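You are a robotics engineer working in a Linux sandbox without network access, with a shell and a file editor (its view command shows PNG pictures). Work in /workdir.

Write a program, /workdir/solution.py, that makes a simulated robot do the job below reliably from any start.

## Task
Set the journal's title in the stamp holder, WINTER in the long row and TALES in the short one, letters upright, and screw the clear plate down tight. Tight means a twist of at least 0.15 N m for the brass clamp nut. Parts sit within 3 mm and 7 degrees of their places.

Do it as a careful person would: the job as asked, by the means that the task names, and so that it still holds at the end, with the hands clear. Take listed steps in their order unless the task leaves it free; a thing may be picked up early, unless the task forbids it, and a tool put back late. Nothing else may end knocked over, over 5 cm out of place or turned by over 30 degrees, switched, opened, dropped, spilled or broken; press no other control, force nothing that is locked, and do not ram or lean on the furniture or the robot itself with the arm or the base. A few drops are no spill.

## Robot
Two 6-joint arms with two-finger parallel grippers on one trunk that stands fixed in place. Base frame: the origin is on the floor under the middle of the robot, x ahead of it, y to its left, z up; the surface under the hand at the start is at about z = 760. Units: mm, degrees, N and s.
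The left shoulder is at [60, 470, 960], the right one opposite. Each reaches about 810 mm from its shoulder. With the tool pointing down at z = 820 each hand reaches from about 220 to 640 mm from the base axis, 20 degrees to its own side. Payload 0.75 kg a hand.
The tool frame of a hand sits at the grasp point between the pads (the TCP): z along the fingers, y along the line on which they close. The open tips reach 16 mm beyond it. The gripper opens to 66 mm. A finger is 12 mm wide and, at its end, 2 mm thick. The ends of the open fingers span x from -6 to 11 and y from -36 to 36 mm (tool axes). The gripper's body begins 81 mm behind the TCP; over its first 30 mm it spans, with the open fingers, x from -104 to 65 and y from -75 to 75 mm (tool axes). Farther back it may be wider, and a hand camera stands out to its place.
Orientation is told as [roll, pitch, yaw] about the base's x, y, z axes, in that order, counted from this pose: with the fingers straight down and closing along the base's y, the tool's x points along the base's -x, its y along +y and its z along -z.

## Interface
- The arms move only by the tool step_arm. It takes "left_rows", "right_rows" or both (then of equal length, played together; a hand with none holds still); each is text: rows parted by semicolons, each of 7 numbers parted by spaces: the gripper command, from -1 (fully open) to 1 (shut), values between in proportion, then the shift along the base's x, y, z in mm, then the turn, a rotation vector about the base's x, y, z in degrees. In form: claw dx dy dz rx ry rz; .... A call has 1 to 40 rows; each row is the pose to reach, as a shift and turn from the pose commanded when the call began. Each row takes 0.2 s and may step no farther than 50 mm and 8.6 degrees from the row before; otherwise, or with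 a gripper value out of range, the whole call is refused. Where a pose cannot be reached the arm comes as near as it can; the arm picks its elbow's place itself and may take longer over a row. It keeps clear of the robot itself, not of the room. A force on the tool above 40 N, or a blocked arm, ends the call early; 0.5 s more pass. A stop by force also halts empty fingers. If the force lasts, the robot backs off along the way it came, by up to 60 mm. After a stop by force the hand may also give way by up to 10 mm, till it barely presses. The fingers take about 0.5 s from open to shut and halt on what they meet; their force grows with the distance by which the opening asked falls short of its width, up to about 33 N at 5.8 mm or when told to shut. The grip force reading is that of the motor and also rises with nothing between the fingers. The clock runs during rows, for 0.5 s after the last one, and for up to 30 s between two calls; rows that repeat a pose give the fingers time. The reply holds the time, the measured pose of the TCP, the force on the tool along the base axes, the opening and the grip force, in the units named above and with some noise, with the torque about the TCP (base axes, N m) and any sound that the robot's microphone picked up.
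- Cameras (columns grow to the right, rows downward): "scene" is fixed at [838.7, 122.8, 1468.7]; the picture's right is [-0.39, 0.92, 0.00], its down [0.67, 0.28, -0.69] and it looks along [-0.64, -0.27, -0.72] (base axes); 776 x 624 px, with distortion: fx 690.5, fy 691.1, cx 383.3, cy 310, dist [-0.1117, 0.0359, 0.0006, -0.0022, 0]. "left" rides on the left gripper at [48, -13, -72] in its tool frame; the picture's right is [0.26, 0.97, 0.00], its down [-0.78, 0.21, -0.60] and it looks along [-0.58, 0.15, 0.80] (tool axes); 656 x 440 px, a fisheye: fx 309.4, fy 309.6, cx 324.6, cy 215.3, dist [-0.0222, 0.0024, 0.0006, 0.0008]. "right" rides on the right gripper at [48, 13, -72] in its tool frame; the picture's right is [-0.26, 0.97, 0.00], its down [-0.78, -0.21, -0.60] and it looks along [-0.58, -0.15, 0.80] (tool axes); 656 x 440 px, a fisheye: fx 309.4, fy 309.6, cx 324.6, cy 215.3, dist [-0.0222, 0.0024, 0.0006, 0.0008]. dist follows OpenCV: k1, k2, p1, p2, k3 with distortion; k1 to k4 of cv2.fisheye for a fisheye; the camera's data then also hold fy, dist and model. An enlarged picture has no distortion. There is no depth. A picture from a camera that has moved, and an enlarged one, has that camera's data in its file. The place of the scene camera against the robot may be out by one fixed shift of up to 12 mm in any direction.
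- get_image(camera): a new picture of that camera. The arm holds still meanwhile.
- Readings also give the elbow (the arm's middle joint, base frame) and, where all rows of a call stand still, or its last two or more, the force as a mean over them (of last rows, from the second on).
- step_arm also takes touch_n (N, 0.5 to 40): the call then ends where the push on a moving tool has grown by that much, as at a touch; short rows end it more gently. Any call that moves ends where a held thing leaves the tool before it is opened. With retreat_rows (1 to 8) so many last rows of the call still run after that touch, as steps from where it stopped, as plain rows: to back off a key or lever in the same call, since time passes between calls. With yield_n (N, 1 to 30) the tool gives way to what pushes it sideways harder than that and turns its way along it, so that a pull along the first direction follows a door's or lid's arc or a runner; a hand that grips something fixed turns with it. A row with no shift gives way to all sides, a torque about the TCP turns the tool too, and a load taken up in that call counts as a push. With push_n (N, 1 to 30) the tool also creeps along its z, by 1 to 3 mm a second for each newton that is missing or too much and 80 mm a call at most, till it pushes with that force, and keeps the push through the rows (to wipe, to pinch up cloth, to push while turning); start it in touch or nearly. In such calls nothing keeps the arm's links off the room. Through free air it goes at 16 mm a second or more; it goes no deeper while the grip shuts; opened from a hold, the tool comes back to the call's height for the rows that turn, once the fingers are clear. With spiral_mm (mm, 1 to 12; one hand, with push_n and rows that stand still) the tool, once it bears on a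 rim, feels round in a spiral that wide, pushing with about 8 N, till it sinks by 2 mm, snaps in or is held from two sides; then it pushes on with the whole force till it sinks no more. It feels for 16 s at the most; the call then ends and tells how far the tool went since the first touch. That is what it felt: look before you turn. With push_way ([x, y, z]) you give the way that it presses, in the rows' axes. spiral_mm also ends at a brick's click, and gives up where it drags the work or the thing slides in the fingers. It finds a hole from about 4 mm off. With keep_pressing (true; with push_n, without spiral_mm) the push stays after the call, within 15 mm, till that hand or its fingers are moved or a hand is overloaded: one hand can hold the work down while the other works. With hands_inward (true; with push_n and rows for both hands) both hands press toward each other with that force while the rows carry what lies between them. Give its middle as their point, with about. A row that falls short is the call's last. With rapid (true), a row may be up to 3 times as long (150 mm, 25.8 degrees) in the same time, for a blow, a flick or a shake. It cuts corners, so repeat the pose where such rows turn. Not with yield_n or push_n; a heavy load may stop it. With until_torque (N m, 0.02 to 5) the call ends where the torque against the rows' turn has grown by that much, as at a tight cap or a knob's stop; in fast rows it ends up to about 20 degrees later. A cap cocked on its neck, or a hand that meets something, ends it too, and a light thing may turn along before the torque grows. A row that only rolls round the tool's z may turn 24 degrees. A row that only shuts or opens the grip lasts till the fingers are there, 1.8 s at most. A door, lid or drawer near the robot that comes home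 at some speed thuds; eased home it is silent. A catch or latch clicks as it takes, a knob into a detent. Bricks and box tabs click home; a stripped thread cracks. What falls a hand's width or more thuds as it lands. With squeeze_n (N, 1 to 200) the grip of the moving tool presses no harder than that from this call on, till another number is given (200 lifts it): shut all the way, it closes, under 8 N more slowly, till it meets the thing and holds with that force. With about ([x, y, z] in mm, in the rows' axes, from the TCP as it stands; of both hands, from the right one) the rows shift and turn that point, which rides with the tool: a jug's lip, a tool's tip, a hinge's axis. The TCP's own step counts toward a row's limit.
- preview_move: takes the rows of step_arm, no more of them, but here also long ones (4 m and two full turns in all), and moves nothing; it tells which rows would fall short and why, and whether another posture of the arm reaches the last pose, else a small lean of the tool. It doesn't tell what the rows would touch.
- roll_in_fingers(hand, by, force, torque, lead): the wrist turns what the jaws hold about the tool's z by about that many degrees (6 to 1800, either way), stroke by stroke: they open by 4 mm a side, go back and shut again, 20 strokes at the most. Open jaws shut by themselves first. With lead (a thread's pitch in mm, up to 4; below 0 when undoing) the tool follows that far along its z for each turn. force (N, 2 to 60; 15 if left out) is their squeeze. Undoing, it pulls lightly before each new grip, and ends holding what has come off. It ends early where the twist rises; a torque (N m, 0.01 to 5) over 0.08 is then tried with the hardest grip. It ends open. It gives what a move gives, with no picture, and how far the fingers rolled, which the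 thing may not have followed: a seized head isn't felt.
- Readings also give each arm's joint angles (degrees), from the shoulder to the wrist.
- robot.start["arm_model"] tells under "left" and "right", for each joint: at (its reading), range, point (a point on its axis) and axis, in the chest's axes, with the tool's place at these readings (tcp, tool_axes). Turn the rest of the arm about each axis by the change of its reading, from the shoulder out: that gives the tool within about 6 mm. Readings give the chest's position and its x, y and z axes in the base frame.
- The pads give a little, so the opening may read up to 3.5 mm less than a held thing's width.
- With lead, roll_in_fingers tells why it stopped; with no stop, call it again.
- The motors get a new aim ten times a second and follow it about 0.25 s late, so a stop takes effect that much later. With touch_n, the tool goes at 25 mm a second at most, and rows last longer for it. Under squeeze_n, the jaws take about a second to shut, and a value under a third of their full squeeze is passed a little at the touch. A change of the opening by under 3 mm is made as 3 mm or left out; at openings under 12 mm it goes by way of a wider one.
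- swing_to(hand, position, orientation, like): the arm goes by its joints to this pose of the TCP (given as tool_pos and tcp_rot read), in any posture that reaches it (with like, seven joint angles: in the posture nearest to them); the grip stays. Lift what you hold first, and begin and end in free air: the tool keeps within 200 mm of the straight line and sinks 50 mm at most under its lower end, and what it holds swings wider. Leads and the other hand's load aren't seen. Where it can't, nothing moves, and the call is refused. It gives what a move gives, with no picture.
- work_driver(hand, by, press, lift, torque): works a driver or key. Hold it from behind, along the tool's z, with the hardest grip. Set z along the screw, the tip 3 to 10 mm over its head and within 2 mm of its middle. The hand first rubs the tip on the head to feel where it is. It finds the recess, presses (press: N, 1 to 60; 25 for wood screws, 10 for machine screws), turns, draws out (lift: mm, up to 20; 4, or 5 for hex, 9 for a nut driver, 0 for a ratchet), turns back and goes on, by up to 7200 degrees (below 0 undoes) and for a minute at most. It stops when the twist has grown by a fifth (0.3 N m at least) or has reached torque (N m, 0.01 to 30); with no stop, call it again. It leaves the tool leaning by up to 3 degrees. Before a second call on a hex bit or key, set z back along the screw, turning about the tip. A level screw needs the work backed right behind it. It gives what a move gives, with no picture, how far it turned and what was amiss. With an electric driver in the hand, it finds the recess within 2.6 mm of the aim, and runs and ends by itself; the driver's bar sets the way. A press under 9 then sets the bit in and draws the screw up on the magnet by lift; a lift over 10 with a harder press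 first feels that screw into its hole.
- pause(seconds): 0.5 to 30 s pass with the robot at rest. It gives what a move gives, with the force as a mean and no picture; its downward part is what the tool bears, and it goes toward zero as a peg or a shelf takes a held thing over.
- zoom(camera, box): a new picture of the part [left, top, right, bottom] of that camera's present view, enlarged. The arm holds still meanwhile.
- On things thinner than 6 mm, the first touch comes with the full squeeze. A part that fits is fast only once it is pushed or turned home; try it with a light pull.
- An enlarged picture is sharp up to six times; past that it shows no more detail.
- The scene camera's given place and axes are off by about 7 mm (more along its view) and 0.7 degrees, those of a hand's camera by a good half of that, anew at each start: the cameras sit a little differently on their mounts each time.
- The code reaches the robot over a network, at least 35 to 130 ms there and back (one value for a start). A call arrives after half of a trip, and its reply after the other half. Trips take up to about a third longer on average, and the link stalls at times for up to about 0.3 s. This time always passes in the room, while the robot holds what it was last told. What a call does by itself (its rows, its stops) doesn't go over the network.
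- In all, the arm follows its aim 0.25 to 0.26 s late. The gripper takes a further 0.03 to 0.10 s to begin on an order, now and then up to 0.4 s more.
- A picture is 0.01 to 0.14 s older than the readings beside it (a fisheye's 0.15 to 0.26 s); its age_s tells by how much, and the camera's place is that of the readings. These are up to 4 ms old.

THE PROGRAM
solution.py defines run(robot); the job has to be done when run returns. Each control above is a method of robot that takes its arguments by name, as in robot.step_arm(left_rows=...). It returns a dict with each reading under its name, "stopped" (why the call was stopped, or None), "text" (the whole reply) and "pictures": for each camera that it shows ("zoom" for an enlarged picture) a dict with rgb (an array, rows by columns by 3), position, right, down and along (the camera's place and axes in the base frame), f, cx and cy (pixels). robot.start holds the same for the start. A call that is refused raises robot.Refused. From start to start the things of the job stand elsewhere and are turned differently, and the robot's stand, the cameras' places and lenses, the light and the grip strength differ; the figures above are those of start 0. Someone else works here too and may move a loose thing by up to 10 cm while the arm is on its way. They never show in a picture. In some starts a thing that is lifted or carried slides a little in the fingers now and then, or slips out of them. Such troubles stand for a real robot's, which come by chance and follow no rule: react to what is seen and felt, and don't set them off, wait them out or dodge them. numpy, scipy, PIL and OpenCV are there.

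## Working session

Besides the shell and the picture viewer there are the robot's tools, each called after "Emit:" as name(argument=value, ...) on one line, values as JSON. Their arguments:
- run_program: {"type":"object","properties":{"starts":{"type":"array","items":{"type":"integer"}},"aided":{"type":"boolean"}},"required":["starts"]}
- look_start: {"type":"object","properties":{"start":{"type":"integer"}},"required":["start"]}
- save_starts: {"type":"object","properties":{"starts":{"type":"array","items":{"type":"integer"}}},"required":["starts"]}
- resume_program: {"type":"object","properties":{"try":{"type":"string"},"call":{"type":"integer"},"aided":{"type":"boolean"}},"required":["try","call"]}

Start 0 reads:
time: 0.0
left_tool_pos: [265.1, 116.6, 1088.7]
left_tcp_rot: [0.8, 0.4, -0.2]
left_ft_force: [0.3, -0.6, 0.2]
left_torque: [0.05, 0.01, 0.01]
left_gripper_width: 65.9
left_finger_force: 0.0
left_joint angles: [59.9, 10.9, 0.0, 70.5, 0.0, 99.6, 59.6]
left_elbow: [118.2, 369.9, 1242.9]
right_tool_pos: [333.7, -114.2, 1024.4]
right_tcp_rot: [-0.8, 0.5, 0.2]
right_ft_force: [-0.5, 0.0, -0.2]
right_torque: [-0.02, 0.03, 0.02]
right_gripper_width: 65.9
right_finger_force: 0.2
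right_joint angles: [52.5, 18.7, 0.0, 71.6, 0.0, 90.8, 52.2]
right_elbow: [152.9, -349.0, 1225.0]
chest position: [0.2, 0.1, 959.9]
chest axes: [[1.0, -0.0002, 0.0], [0.0002, 1.0, 0.0], [0.0, 0.0, 1.0]]
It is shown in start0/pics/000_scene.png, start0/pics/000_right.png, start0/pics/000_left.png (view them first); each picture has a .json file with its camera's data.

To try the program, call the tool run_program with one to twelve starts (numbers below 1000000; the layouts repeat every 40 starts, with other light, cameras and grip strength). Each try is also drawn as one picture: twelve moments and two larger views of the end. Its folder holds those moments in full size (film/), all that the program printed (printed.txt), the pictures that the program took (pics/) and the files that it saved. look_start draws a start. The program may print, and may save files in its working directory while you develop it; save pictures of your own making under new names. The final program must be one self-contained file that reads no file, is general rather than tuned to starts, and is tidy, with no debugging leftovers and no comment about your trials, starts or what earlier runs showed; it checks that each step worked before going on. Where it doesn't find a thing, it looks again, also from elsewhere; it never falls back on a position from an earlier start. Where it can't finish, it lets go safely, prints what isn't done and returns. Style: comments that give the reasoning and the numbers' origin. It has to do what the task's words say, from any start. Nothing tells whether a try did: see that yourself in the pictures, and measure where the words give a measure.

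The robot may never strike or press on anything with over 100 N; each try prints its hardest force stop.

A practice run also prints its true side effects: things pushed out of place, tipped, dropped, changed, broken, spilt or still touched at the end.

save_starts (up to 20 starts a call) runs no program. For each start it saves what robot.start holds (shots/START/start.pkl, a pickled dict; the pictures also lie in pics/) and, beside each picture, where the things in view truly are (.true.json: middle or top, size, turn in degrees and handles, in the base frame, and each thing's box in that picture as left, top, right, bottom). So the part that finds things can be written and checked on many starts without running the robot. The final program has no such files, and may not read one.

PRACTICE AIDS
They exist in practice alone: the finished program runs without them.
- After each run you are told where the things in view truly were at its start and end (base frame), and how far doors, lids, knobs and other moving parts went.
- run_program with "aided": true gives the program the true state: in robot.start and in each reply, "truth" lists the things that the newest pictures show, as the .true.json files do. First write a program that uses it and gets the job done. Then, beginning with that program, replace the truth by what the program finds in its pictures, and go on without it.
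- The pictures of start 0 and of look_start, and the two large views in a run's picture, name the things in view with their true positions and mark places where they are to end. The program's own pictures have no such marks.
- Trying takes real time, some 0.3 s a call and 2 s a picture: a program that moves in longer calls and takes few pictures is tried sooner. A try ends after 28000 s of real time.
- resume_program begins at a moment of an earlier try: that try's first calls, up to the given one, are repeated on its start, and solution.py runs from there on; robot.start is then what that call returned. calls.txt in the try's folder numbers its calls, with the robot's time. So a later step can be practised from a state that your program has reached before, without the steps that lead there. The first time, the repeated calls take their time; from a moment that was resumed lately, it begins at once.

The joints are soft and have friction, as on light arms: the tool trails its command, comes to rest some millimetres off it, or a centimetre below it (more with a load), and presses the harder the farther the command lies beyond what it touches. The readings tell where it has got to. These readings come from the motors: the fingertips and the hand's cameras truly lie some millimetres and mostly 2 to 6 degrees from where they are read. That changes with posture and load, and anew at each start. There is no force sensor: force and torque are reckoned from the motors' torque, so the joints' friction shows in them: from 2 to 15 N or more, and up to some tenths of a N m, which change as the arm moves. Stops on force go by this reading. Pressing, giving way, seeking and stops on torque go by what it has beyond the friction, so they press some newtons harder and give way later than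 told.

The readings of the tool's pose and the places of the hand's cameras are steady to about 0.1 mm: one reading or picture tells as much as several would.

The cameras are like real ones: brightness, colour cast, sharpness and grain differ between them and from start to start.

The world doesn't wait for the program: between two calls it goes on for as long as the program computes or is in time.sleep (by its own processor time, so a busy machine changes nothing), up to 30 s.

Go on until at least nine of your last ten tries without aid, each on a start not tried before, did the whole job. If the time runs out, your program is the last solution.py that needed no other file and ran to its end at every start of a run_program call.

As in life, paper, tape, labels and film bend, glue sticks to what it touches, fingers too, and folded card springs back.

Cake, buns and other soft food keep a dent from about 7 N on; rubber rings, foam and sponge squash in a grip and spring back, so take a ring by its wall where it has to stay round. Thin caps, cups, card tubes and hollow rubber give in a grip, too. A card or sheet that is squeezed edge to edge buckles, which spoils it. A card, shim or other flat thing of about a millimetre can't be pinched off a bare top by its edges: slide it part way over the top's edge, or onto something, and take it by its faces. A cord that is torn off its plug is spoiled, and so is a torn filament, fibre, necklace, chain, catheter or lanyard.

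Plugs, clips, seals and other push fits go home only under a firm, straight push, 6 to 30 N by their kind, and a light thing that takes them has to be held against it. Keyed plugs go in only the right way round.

```bash
cd /workdir; ls -laR . | head -50; for f in start0/pics/*.json; do echo $f; cat $f; echo; done; nproc; free -g; python3 -c "import cv2, numpy, scipy; print(cv2.__version__, numpy.__version__, scipy.__version__)"; pip list 2>/dev/null
```

```text
.:
total 16
drwxr-xr-x  4 agent agent 4096 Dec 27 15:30 .
drwxr-xr-x 22 root  root  4096 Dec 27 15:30 ..
drwxr-xr-x  2 agent agent 4096 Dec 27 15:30 pics
drwxr-xr-x  3 agent agent 4096 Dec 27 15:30 start0

./pics:
total 8
drwxr-xr-x 2 agent agent 4096 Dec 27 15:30 .
drwxr-xr-x 4 agent agent 4096 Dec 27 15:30 ..

./start0:
total 12
drwxr-xr-x 3 agent agent 4096 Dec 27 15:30 .
drwxr-xr-x 4 agent agent 4096 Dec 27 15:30 ..
drwxr-xr-x 2 agent agent 4096 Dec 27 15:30 pics

./start0/pics:
total 1560
drwxr-xr-x 2 agent agent   4096 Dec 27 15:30 .
drwxr-xr-x 3 agent agent   4096 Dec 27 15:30 ..
-rw-r--r-- 1 agent agent    272 Jan  1  1970 000_left.json
-rw-r--r-- 1 agent agent 443238 Jan  1  1970 000_left.png
-rw-r--r-- 1 agent agent    274 Jan  1  1970 000_right.json
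-rw-r--r-- 1 agent agent 390213 Jan  1  1970 000_right.png
-rw-r--r-- 1 agent agent    274 Jan  1  1970 000_scene.json
-rw-r--r-- 1 agent agent 733298 Jan  1  1970 000_scene.png
start0/pics/000_left.json
{"position": [216.6, 102.2, 1161.2], "right": [-0.2527, 0.9674, 0.0157], "down": [0.7801, 0.1941, 0.5948], "along": [0.5724, 0.1626, -0.8037], "f": 309.4, "cx": 324.6, "cy": 215.3, "fy": 309.6, "dist": [-0.0222, 0.0024, 0.0006, 0.0008], "model": "fisheye", "age_s": 0.229}
start0/pics/000_right.json
{"position": [285.5, -101.0, 1096.5], "right": [0.2526, 0.9674, -0.0154], "down": [0.7813, -0.1946, 0.5931], "along": [0.5708, -0.1617, -0.805], "f": 309.4, "cx": 324.6, "cy": 215.3, "fy": 309.6, "dist": [-0.0222, 0.0024, 0.0006, 0.0008], "model": "fisheye", "age_s": 0.245}
start0/pics/000_scene.json
{"position": [838.7, 122.8, 1468.7], "right": [-0.392, 0.9199, 0.0], "down": [0.6654, 0.2836, -0.6905], "along": [-0.6353, -0.2707, -0.7233], "f": 690.5, "cx": 383.3, "cy": 310.0, "fy": 691.1, "dist": [-0.1117, 0.0359, 0.0006, -0.0022, 0], "model": "radial", "age_s": 0.073}
2
               total        used        free      shared  buff/cache   available
Mem:               3           0           3           0           0           3
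Swap:              0           0           0
4.12.0 2.3.5 1.16.1
```

View /workdir/start0/pics/000_scene.png

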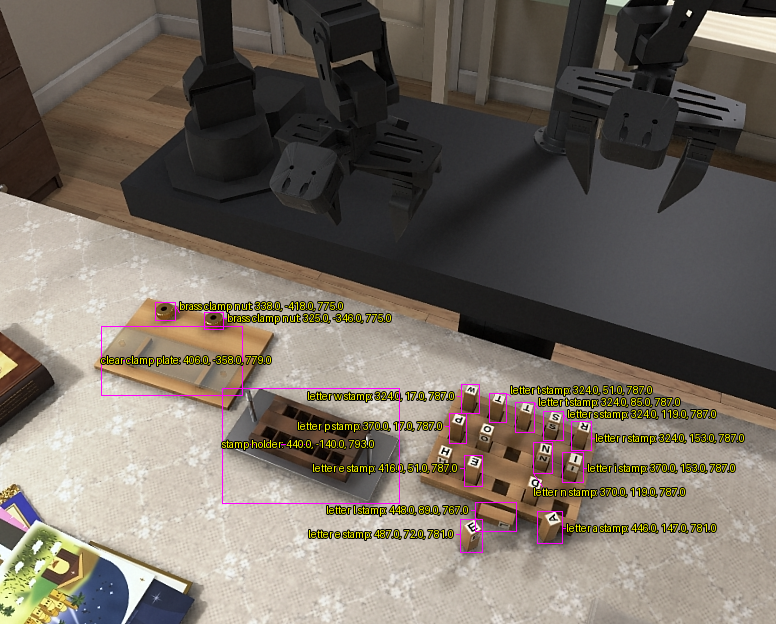

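View /workdir/start0/pics/000_right.png

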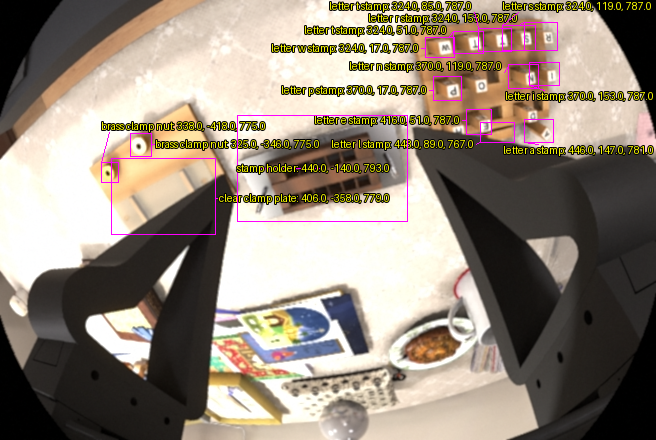

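View /workdir/start0/pics/000_left.png

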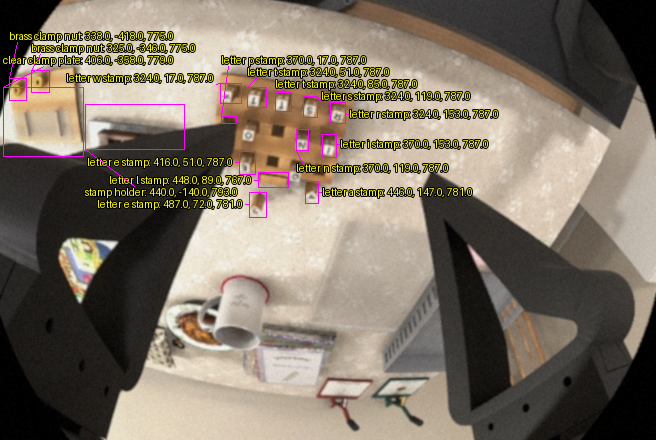

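Emit:
save_starts(starts=[0,1,2,3,4,5,6,7,8,9,10,11,12,13,14,15,16,17,18,19])

```text
shots/0: start.pkl, pics/000_scene.true.json, pics/000_right.true.json, pics/000_left.true.json
shots/1: start.pkl, pics/000_scene.true.json, pics/000_right.true.json, pics/000_left.true.json
shots/2: start.pkl, pics/000_scene.true.json, pics/000_right.true.json, pics/000_left.true.json
shots/3: start.pkl, pics/000_scene.true.json, pics/000_right.true.json, pics/000_left.true.json
shots/4: start.pkl, pics/000_scene.true.json, pics/000_right.true.json, pics/000_left.true.json
shots/5: start.pkl, pics/000_scene.true.json, pics/000_right.true.json, pics/000_left.true.json
shots/6: start.pkl, pics/000_scene.true.json, pics/000_right.true.json, pics/000_left.true.json
shots/7: start.pkl, pics/000_scene.true.json, pics/000_right.true.json, pics/000_left.true.json
shots/8: start.pkl, pics/000_scene.true.json, pics/000_right.true.json, pics/000_left.true.json
shots/9: start.pkl, pics/000_scene.true.json, pics/000_right.true.json, pics/000_left.true.json
shots/10: start.pkl, pics/000_scene.true.json, pics/000_right.true.json, pics/000_left.true.json
shots/11: start.pkl, pics/000_scene.true.json, pics/000_right.true.json, pics/000_left.true.json
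shots/12: start.pkl, pics/000_scene.true.json, pics/000_right.true.json, pics/000_left.true.json
shots/13: start.pkl, pics/000_scene.true.json, pics/000_right.true.json, pics/000_left.true.json
shots/14: start.pkl, pics/000_scene.true.json, pics/000_right.true.json, pics/000_left.true.json
shots/15: start.pkl, pics/000_scene.true.json, pics/000_right.true.json, pics/000_left.true.json
shots/16: start.pkl, pics/000_scene.true.json, pics/000_right.true.json, pics/000_left.true.json
shots/17: start.pkl, pics/000_scene.true.json, pics/000_right.true.json, pics/000_left.true.json
shots/18: start.pkl, pics/000_scene.true.json, pics/000_right.true.json, pics/000_left.true.json
shots/19: start.pkl, pics/000_scene.true.json, pics/000_right.true.json, pics/000_left.true.json
```

Emit:
look_start(start=1)

```text
time: 0.0
left_tool_pos: [319.7, 150.6, 1018.5]
left_tcp_rot: [0.6, 0.4, -0.2]
left_ft_force: [-0.5, -0.1, -0.4]
left_torque: [-0.01, 0.04, 0.02]
left_gripper_width: 66.0
left_finger_force: 0.1
left_joint angles: [50.9, 10.8, 0.0, 84.0, 0.0, 85.9, 50.7]
left_elbow: [132.0, 380.9, 1242.9]
right_tool_pos: [331.1, -120.8, 1036.9]
right_tcp_rot: [-0.7, 0.6, 0.2]
right_ft_force: [0.3, 0.2, 0.4]
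right_torque: [-0.02, 0.0, 0.02]
right_gripper_width: 66.0
right_finger_force: 0.1
right_joint angles: [52.2, 17.2, 0.0, 71.4, 0.1, 92.4, 51.9]
right_elbow: [149.1, -354.9, 1229.0]
chest position: [-0.1, 0.0, 960.1]
chest axes: [[1.0, 0.0, 0.0], [0.0, 1.0, 0.0], [0.0, 0.0, 1.0]]
pictures: runs/002_start1/pics/000_scene.png, runs/002_start1/pics/000_right.png, runs/002_start1/pics/000_left.png
```

Emit:
save_starts(starts=[20,21,22,23,24,25,26,27,28,29,30,31,32,33,34,35,36,37,38,39])

```text
shots/20: start.pkl, pics/000_scene.true.json, pics/000_right.true.json, pics/000_left.true.json
shots/21: start.pkl, pics/000_scene.true.json, pics/000_right.true.json, pics/000_left.true.json
shots/22: start.pkl, pics/000_scene.true.json, pics/000_right.true.json, pics/000_left.true.json
shots/23: start.pkl, pics/000_scene.true.json, pics/000_right.true.json, pics/000_left.true.json
shots/24: start.pkl, pics/000_scene.true.json, pics/000_right.true.json, pics/000_left.true.json
shots/25: start.pkl, pics/000_scene.true.json, pics/000_right.true.json, pics/000_left.true.json
shots/26: start.pkl, pics/000_scene.true.json, pics/000_right.true.json, pics/000_left.true.json
shots/27: start.pkl, pics/000_scene.true.json, pics/000_right.true.json, pics/000_left.true.json
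shots/28: start.pkl, pics/000_scene.true.json, pics/000_right.true.json, pics/000_left.true.json
shots/29: start.pkl, pics/000_scene.true.json, pics/000_right.true.json, pics/000_left.true.json
shots/30: start.pkl, pics/000_scene.true.json, pics/000_right.true.json, pics/000_left.true.json
shots/31: start.pkl, pics/000_scene.true.json, pics/000_right.true.json, pics/000_left.true.json
shots/32: start.pkl, pics/000_scene.true.json, pics/000_right.true.json, pics/000_left.true.json
shots/33: start.pkl, pics/000_scene.true.json, pics/000_right.true.json, pics/000_left.true.json
shots/34: start.pkl, pics/000_scene.true.json, pics/000_right.true.json, pics/000_left.true.json
shots/35: start.pkl, pics/000_scene.true.json, pics/000_right.true.json, pics/000_left.true.json
shots/36: start.pkl, pics/000_scene.true.json, pics/000_right.true.json, pics/000_left.true.json
shots/37: start.pkl, pics/000_scene.true.json, pics/000_right.true.json, pics/000_left.true.json
shots/38: start.pkl, pics/000_scene.true.json, pics/000_right.true.json, pics/000_left.true.json
shots/39: start.pkl, pics/000_scene.true.json, pics/000_right.true.json, pics/000_left.true.json
```

```bash
cd /workdir; ls shots/0 shots/0/pics; cat shots/0/pics/000_scene.true.json; python3 -c "
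import pickle
d=pickle.load(open('shots/0/start.pkl','rb'))
for k,v in d.items():
    if k=='pictures':
        for c,p in v.items(): print(c,{a:(b if a!='rgb' else b.shape) for a,b in p.items()})
    else: print(k,repr(v))
"
```

```text
shots/0:
pics
start.pkl

shots/0/pics:
000_left.json
000_left.png
000_left.true.json
000_right.json
000_right.png
000_right.true.json
000_scene.json
000_scene.png
000_scene.true.json
{"time_s": 0.0, "things": [{"name": "letter a stamp", "centre": [446.0, 147.0, 781.0], "size": [14.0, 14.0, 42.0], "yaw": -137.0, "tilt": 0, "foot_top_z": [760.0, 802.0], "box": [537, 511, 562, 543]}, {"name": "letter e stamp", "centre": [487.0, 72.0, 781.0], "size": [14.0, 14.0, 42.0], "yaw": 144.0, "tilt": 0, "foot_top_z": [760.0, 802.0], "box": [460, 519, 482, 552]}, {"name": "letter e stamp", "centre": [416.0, 51.0, 787.0], "size": [14.0, 14.0, 42.0], "yaw": -90.0, "tilt": 0, "foot_top_z": [766.0, 808.0], "box": [464, 455, 482, 486]}, {"name": "letter i stamp", "centre": [370.0, 153.0, 787.0], "size": [14.0, 14.0, 42.0], "yaw": -90.0, "tilt": 0, "foot_top_z": [766.0, 808.0], "box": [562, 452, 583, 482]}, {"name": "letter l stamp", "centre": [448.0, 89.0, 767.0], "size": [14.0, 14.0, 42.0], "yaw": 92.0, "tilt": 90, "foot_top_z": [760.0, 774.0], "box": [475, 502, 516, 531]}, {"name": "letter n stamp", "centre": [370.0, 119.0, 787.0], "size": [14.0, 14.0, 42.0], "yaw": -85.0, "tilt": 0, "foot_top_z": [766.0, 808.0], "box": [533, 442, 552, 473]}, {"name": "letter r stamp", "centre": [324.0, 153.0, 787.0], "size": [14.0, 14.0, 42.0], "yaw": -90.0, "tilt": 0, "foot_top_z": [766.0, 808.0], "box": [571, 421, 591, 450]}, {"name": "letter s stamp", "centre": [324.0, 119.0, 787.0], "size": [14.0, 14.0, 42.0], "yaw": -90.0, "tilt": 0, "foot_top_z": [766.0, 808.0],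 "box": [543, 411, 563, 440]}, {"name": "letter t stamp", "centre": [324.0, 85.0, 787.0], "size": [14.0, 14.0, 42.0], "yaw": -90.0, "tilt": 0, "foot_top_z": [766.0, 808.0], "box": [515, 402, 534, 432]}, {"name": "letter t stamp", "centre": [324.0, 51.0, 787.0], "size": [14.0, 14.0, 42.0], "yaw": -90.0, "tilt": 0, "foot_top_z": [766.0, 808.0], "box": [489, 393, 506, 422]}, {"name": "letter w stamp", "centre": [324.0, 17.0, 787.0], "size": [14.0, 14.0, 42.0], "yaw": -90.0, "tilt": 0, "foot_top_z": [766.0, 808.0], "box": [461, 384, 479, 413]}, {"name": "clear clamp plate", "centre": [406.0, -358.0, 779.0], "size": [180.0, 54.0, 6.0], "yaw": -86.0, "tilt": 0, "foot_top_z": [776.0, 782.0], "box": [101, 326, 242, 395]}, {"name": "brass clamp nut", "centre": [325.0, -346.0, 775.0], "size": [24.0, 23.0, 14.0], "yaw": -117.0, "tilt": 0, "foot_top_z": [768.0, 782.0], "box": [204, 312, 223, 329]}, {"name": "brass clamp nut", "centre": [338.0, -418.0, 775.0], "size": [24.0, 23.0, 14.0], "yaw": -139.0, "tilt": 0, "foot_top_z": [768.0, 782.0], "box": [155, 302, 175, 320]}, {"name": "letter p stamp", "centre": [370.0, 17.0, 787.0], "size": [14.0, 14.0, 42.0], "yaw": -90.0, "tilt": 0, "foot_top_z": [766.0, 808.0], "box": [449, 413, 466, 443]}, {"name": "stamp holder", "centre": [440.0, -140.0, 793.0], "size": [190.0, 90.0, 66.0], "yaw": -90.0, "tilt": 0, "foot_top_z": [760.0, 826.0], "box": [222, 388, 399, 503]}]}stopped None
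text 'time: 0.0\nleft_tool_pos: [265.1, 116.6, 1088.7]\nleft_tcp_rot: [0.8, 0.4, -0.2]\nleft_ft_force: [0.3, -0.6, 0.2]\nleft_torque: [0.05, 0.01, 0.01]\nleft_gripper_width: 65.9\nleft_finger_force: 0.0\nleft_joint angles: [59.9, 10.9, 0.0, 70.5, 0.0, 99.6, 59.6]\nleft_elbow: [118.2, 369.9, 1242.9]\nright_tool_pos: [333.7, -114.2, 1024.4]\nright_tcp_rot: [-0.8, 0.5, 0.2]\nright_ft_force: [-0.5, 0.0, -0.2]\nright_torque: [-0.02, 0.03, 0.02]\nright_gripper_width: 65.9\nright_finger_force: 0.2\nright_joint angles: [52.5, 18.7, 0.0, 71.6, 0.0, 90.8, 52.2]\nright_elbow: [152.9, -349.0, 1225.0]\nchest position: [0.2, 0.1, 959.9]\nchest axes: [[1.0, -0.0002, 0.0], [0.0002, 1.0, 0.0], [0.0, 0.0, 1.0]]'
time 0.0
left_tool_pos [265.1, 116.6, 1088.7]
left_tcp_rot [0.8, 0.4, -0.2]
left_ft_force [0.3, -0.6, 0.2]
left_torque [0.05, 0.01, 0.01]
left_gripper_width 65.9
left_finger_force 0.0
left_joint angles [59.9, 10.9, 0.0, 70.5, 0.0, 99.6, 59.6]
left_elbow [118.2, 369.9, 1242.9]
right_tool_pos [333.7, -114.2, 1024.4]
right_tcp_rot [-0.8, 0.5, 0.2]
right_ft_force [-0.5, 0.0, -0.2]
right_torque [-0.02, 0.03, 0.02]
right_gripper_width 65.9
right_finger_force 0.2
right_joint angles [52.5, 18.7, 0.0, 71.6, 0.0, 90.8, 52.2]
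right_elbow [152.9, -349.0, 1225.0]
chest position [0.2, 0.1, 959.9]
chest axes [[1.0, -0.0002, 0.0], [0.0002, 1.0, 0.0], [0.0, 0.0, 1.0]]
scene {'position': array([ 838.7,  122.8, 1468.7]), 'right': array([-0.392 ,  0.9199,  0.    ]), 'down': array([ 0.6654,  0.2836, -0.6905]), 'along': array([-0.6353, -0.2707, -0.7233]), 'f': 690.5, 'cx': 383.3, 'cy': 310.0, 'fy': 691.1, 'dist': array([-0.1117,  0.0359,  0.0006, -0.0022,  0.    ]), 'model': 'radial', 'age_s': 0.073, 'rgb': (624, 776, 3)}
right {'position': array([ 285.5, -101. , 1096.5]), 'right': array([ 0.2526,  0.9674, -0.0154]), 'down': array([ 0.7813, -0.1946,  0.5931]), 'along': array([ 0.5708, -0.1617, -0.805 ]), 'f': 309.4, 'cx': 324.6, 'cy': 215.3, 'fy': 309.6, 'dist': array([-0.0222,  0.0024,  0.0006,  0.0008]), 'model': 'fisheye', 'age_s': 0.245, 'rgb': (440, 656, 3)}
left {'position': array([ 216.6,  102.2, 1161.2]), 'right': array([-0.2527,  0.9674,  0.0157]), 'down': array([0.7801, 0.1941, 0.5948]), 'along': array([ 0.5724,  0.1626, -0.8037]), 'f': 309.4, 'cx': 324.6, 'cy': 215.3, 'fy': 309.6, 'dist': array([-0.0222,  0.0024,  0.0006,  0.0008]), 'model': 'fisheye', 'age_s': 0.229, 'rgb': (440, 656, 3)}
arm_model {'left': {'at': [59.89, 10.91, 0.0, 70.45, 0.0, 99.56, 59.65], 'range': [[-175.0, 175.0], [-104.0, 70.0], [0.0, 0.0], [2.0, 178.0], [-175.0, 175.0], [-105.0, 126.0], [-175.0, 175.0]], 'point': [[60.0, 470.0, -48.0], [60.0, 470.0, 0.0], [60.0, 470.0, 0.0], [117.8, 370.3, 283.3], [217.0, 199.3, 313.3], [266.6, 113.7, 328.4], [265.8, 115.2, 223.6]], 'axis': [[0.0, 0.0, -1.0], [0.865, 0.5017, 0.0], [0.0, 0.0, 0.0], [0.865, 0.5017, 0.0], [-0.496, 0.8552, -0.1502], [0.865, 0.5017, 0.0001], [0.008, -0.0139, 0.9999]], 'slides': [False, False, False, False, False, False, False], 'tcp': [265.1, 116.5, 128.6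], 'tool_axes': [[-1.0, 0.0033, 0.0073], [0.0034, 0.9999, 0.0139], [-0.0072, 0.0139, -0.9999]]}, 'right': {'at': [52.47, 18.65, 0.0, 71.58, -0.05, 90.76, 52.21], 'range': [[-175.0, 175.0], [-104.0, 70.0], [0.0, 0.0], [2.0, 178.0], [-175.0, 175.0], [-105.0, 126.0], [-175.0, 175.0]], 'point': [[60.0, -470.0, -48.0], [60.0, -470.0, 0.0], [60.0, -470.0, 0.0], [152.8, -349.2, 265.2], [274.7, -190.6, 264.4], [335.6, -111.3, 264.0], [334.6, -112.8, 159.3]], 'axis': [[0.0, 0.0, 1.0], [-0.793, 0.6092, 0.0], [0.0, 0.0, 0.0], [-0.793, 0.6092, 0.0], [0.6092, 0.793, -0.004], [-0.793, 0.6092, -0.0009], [-0.0099, -0.0143, -0.9999]], 'slides': [False, False, False, False, False, False, False], 'tcp': [333.7, -114.1, 64.3], 'tool_axes': [[-1.0, -0.0036, 0.0091], [-0.0037, 0.9999, -0.0142], [-0.0091, -0.0143, -0.9999]]}}
```

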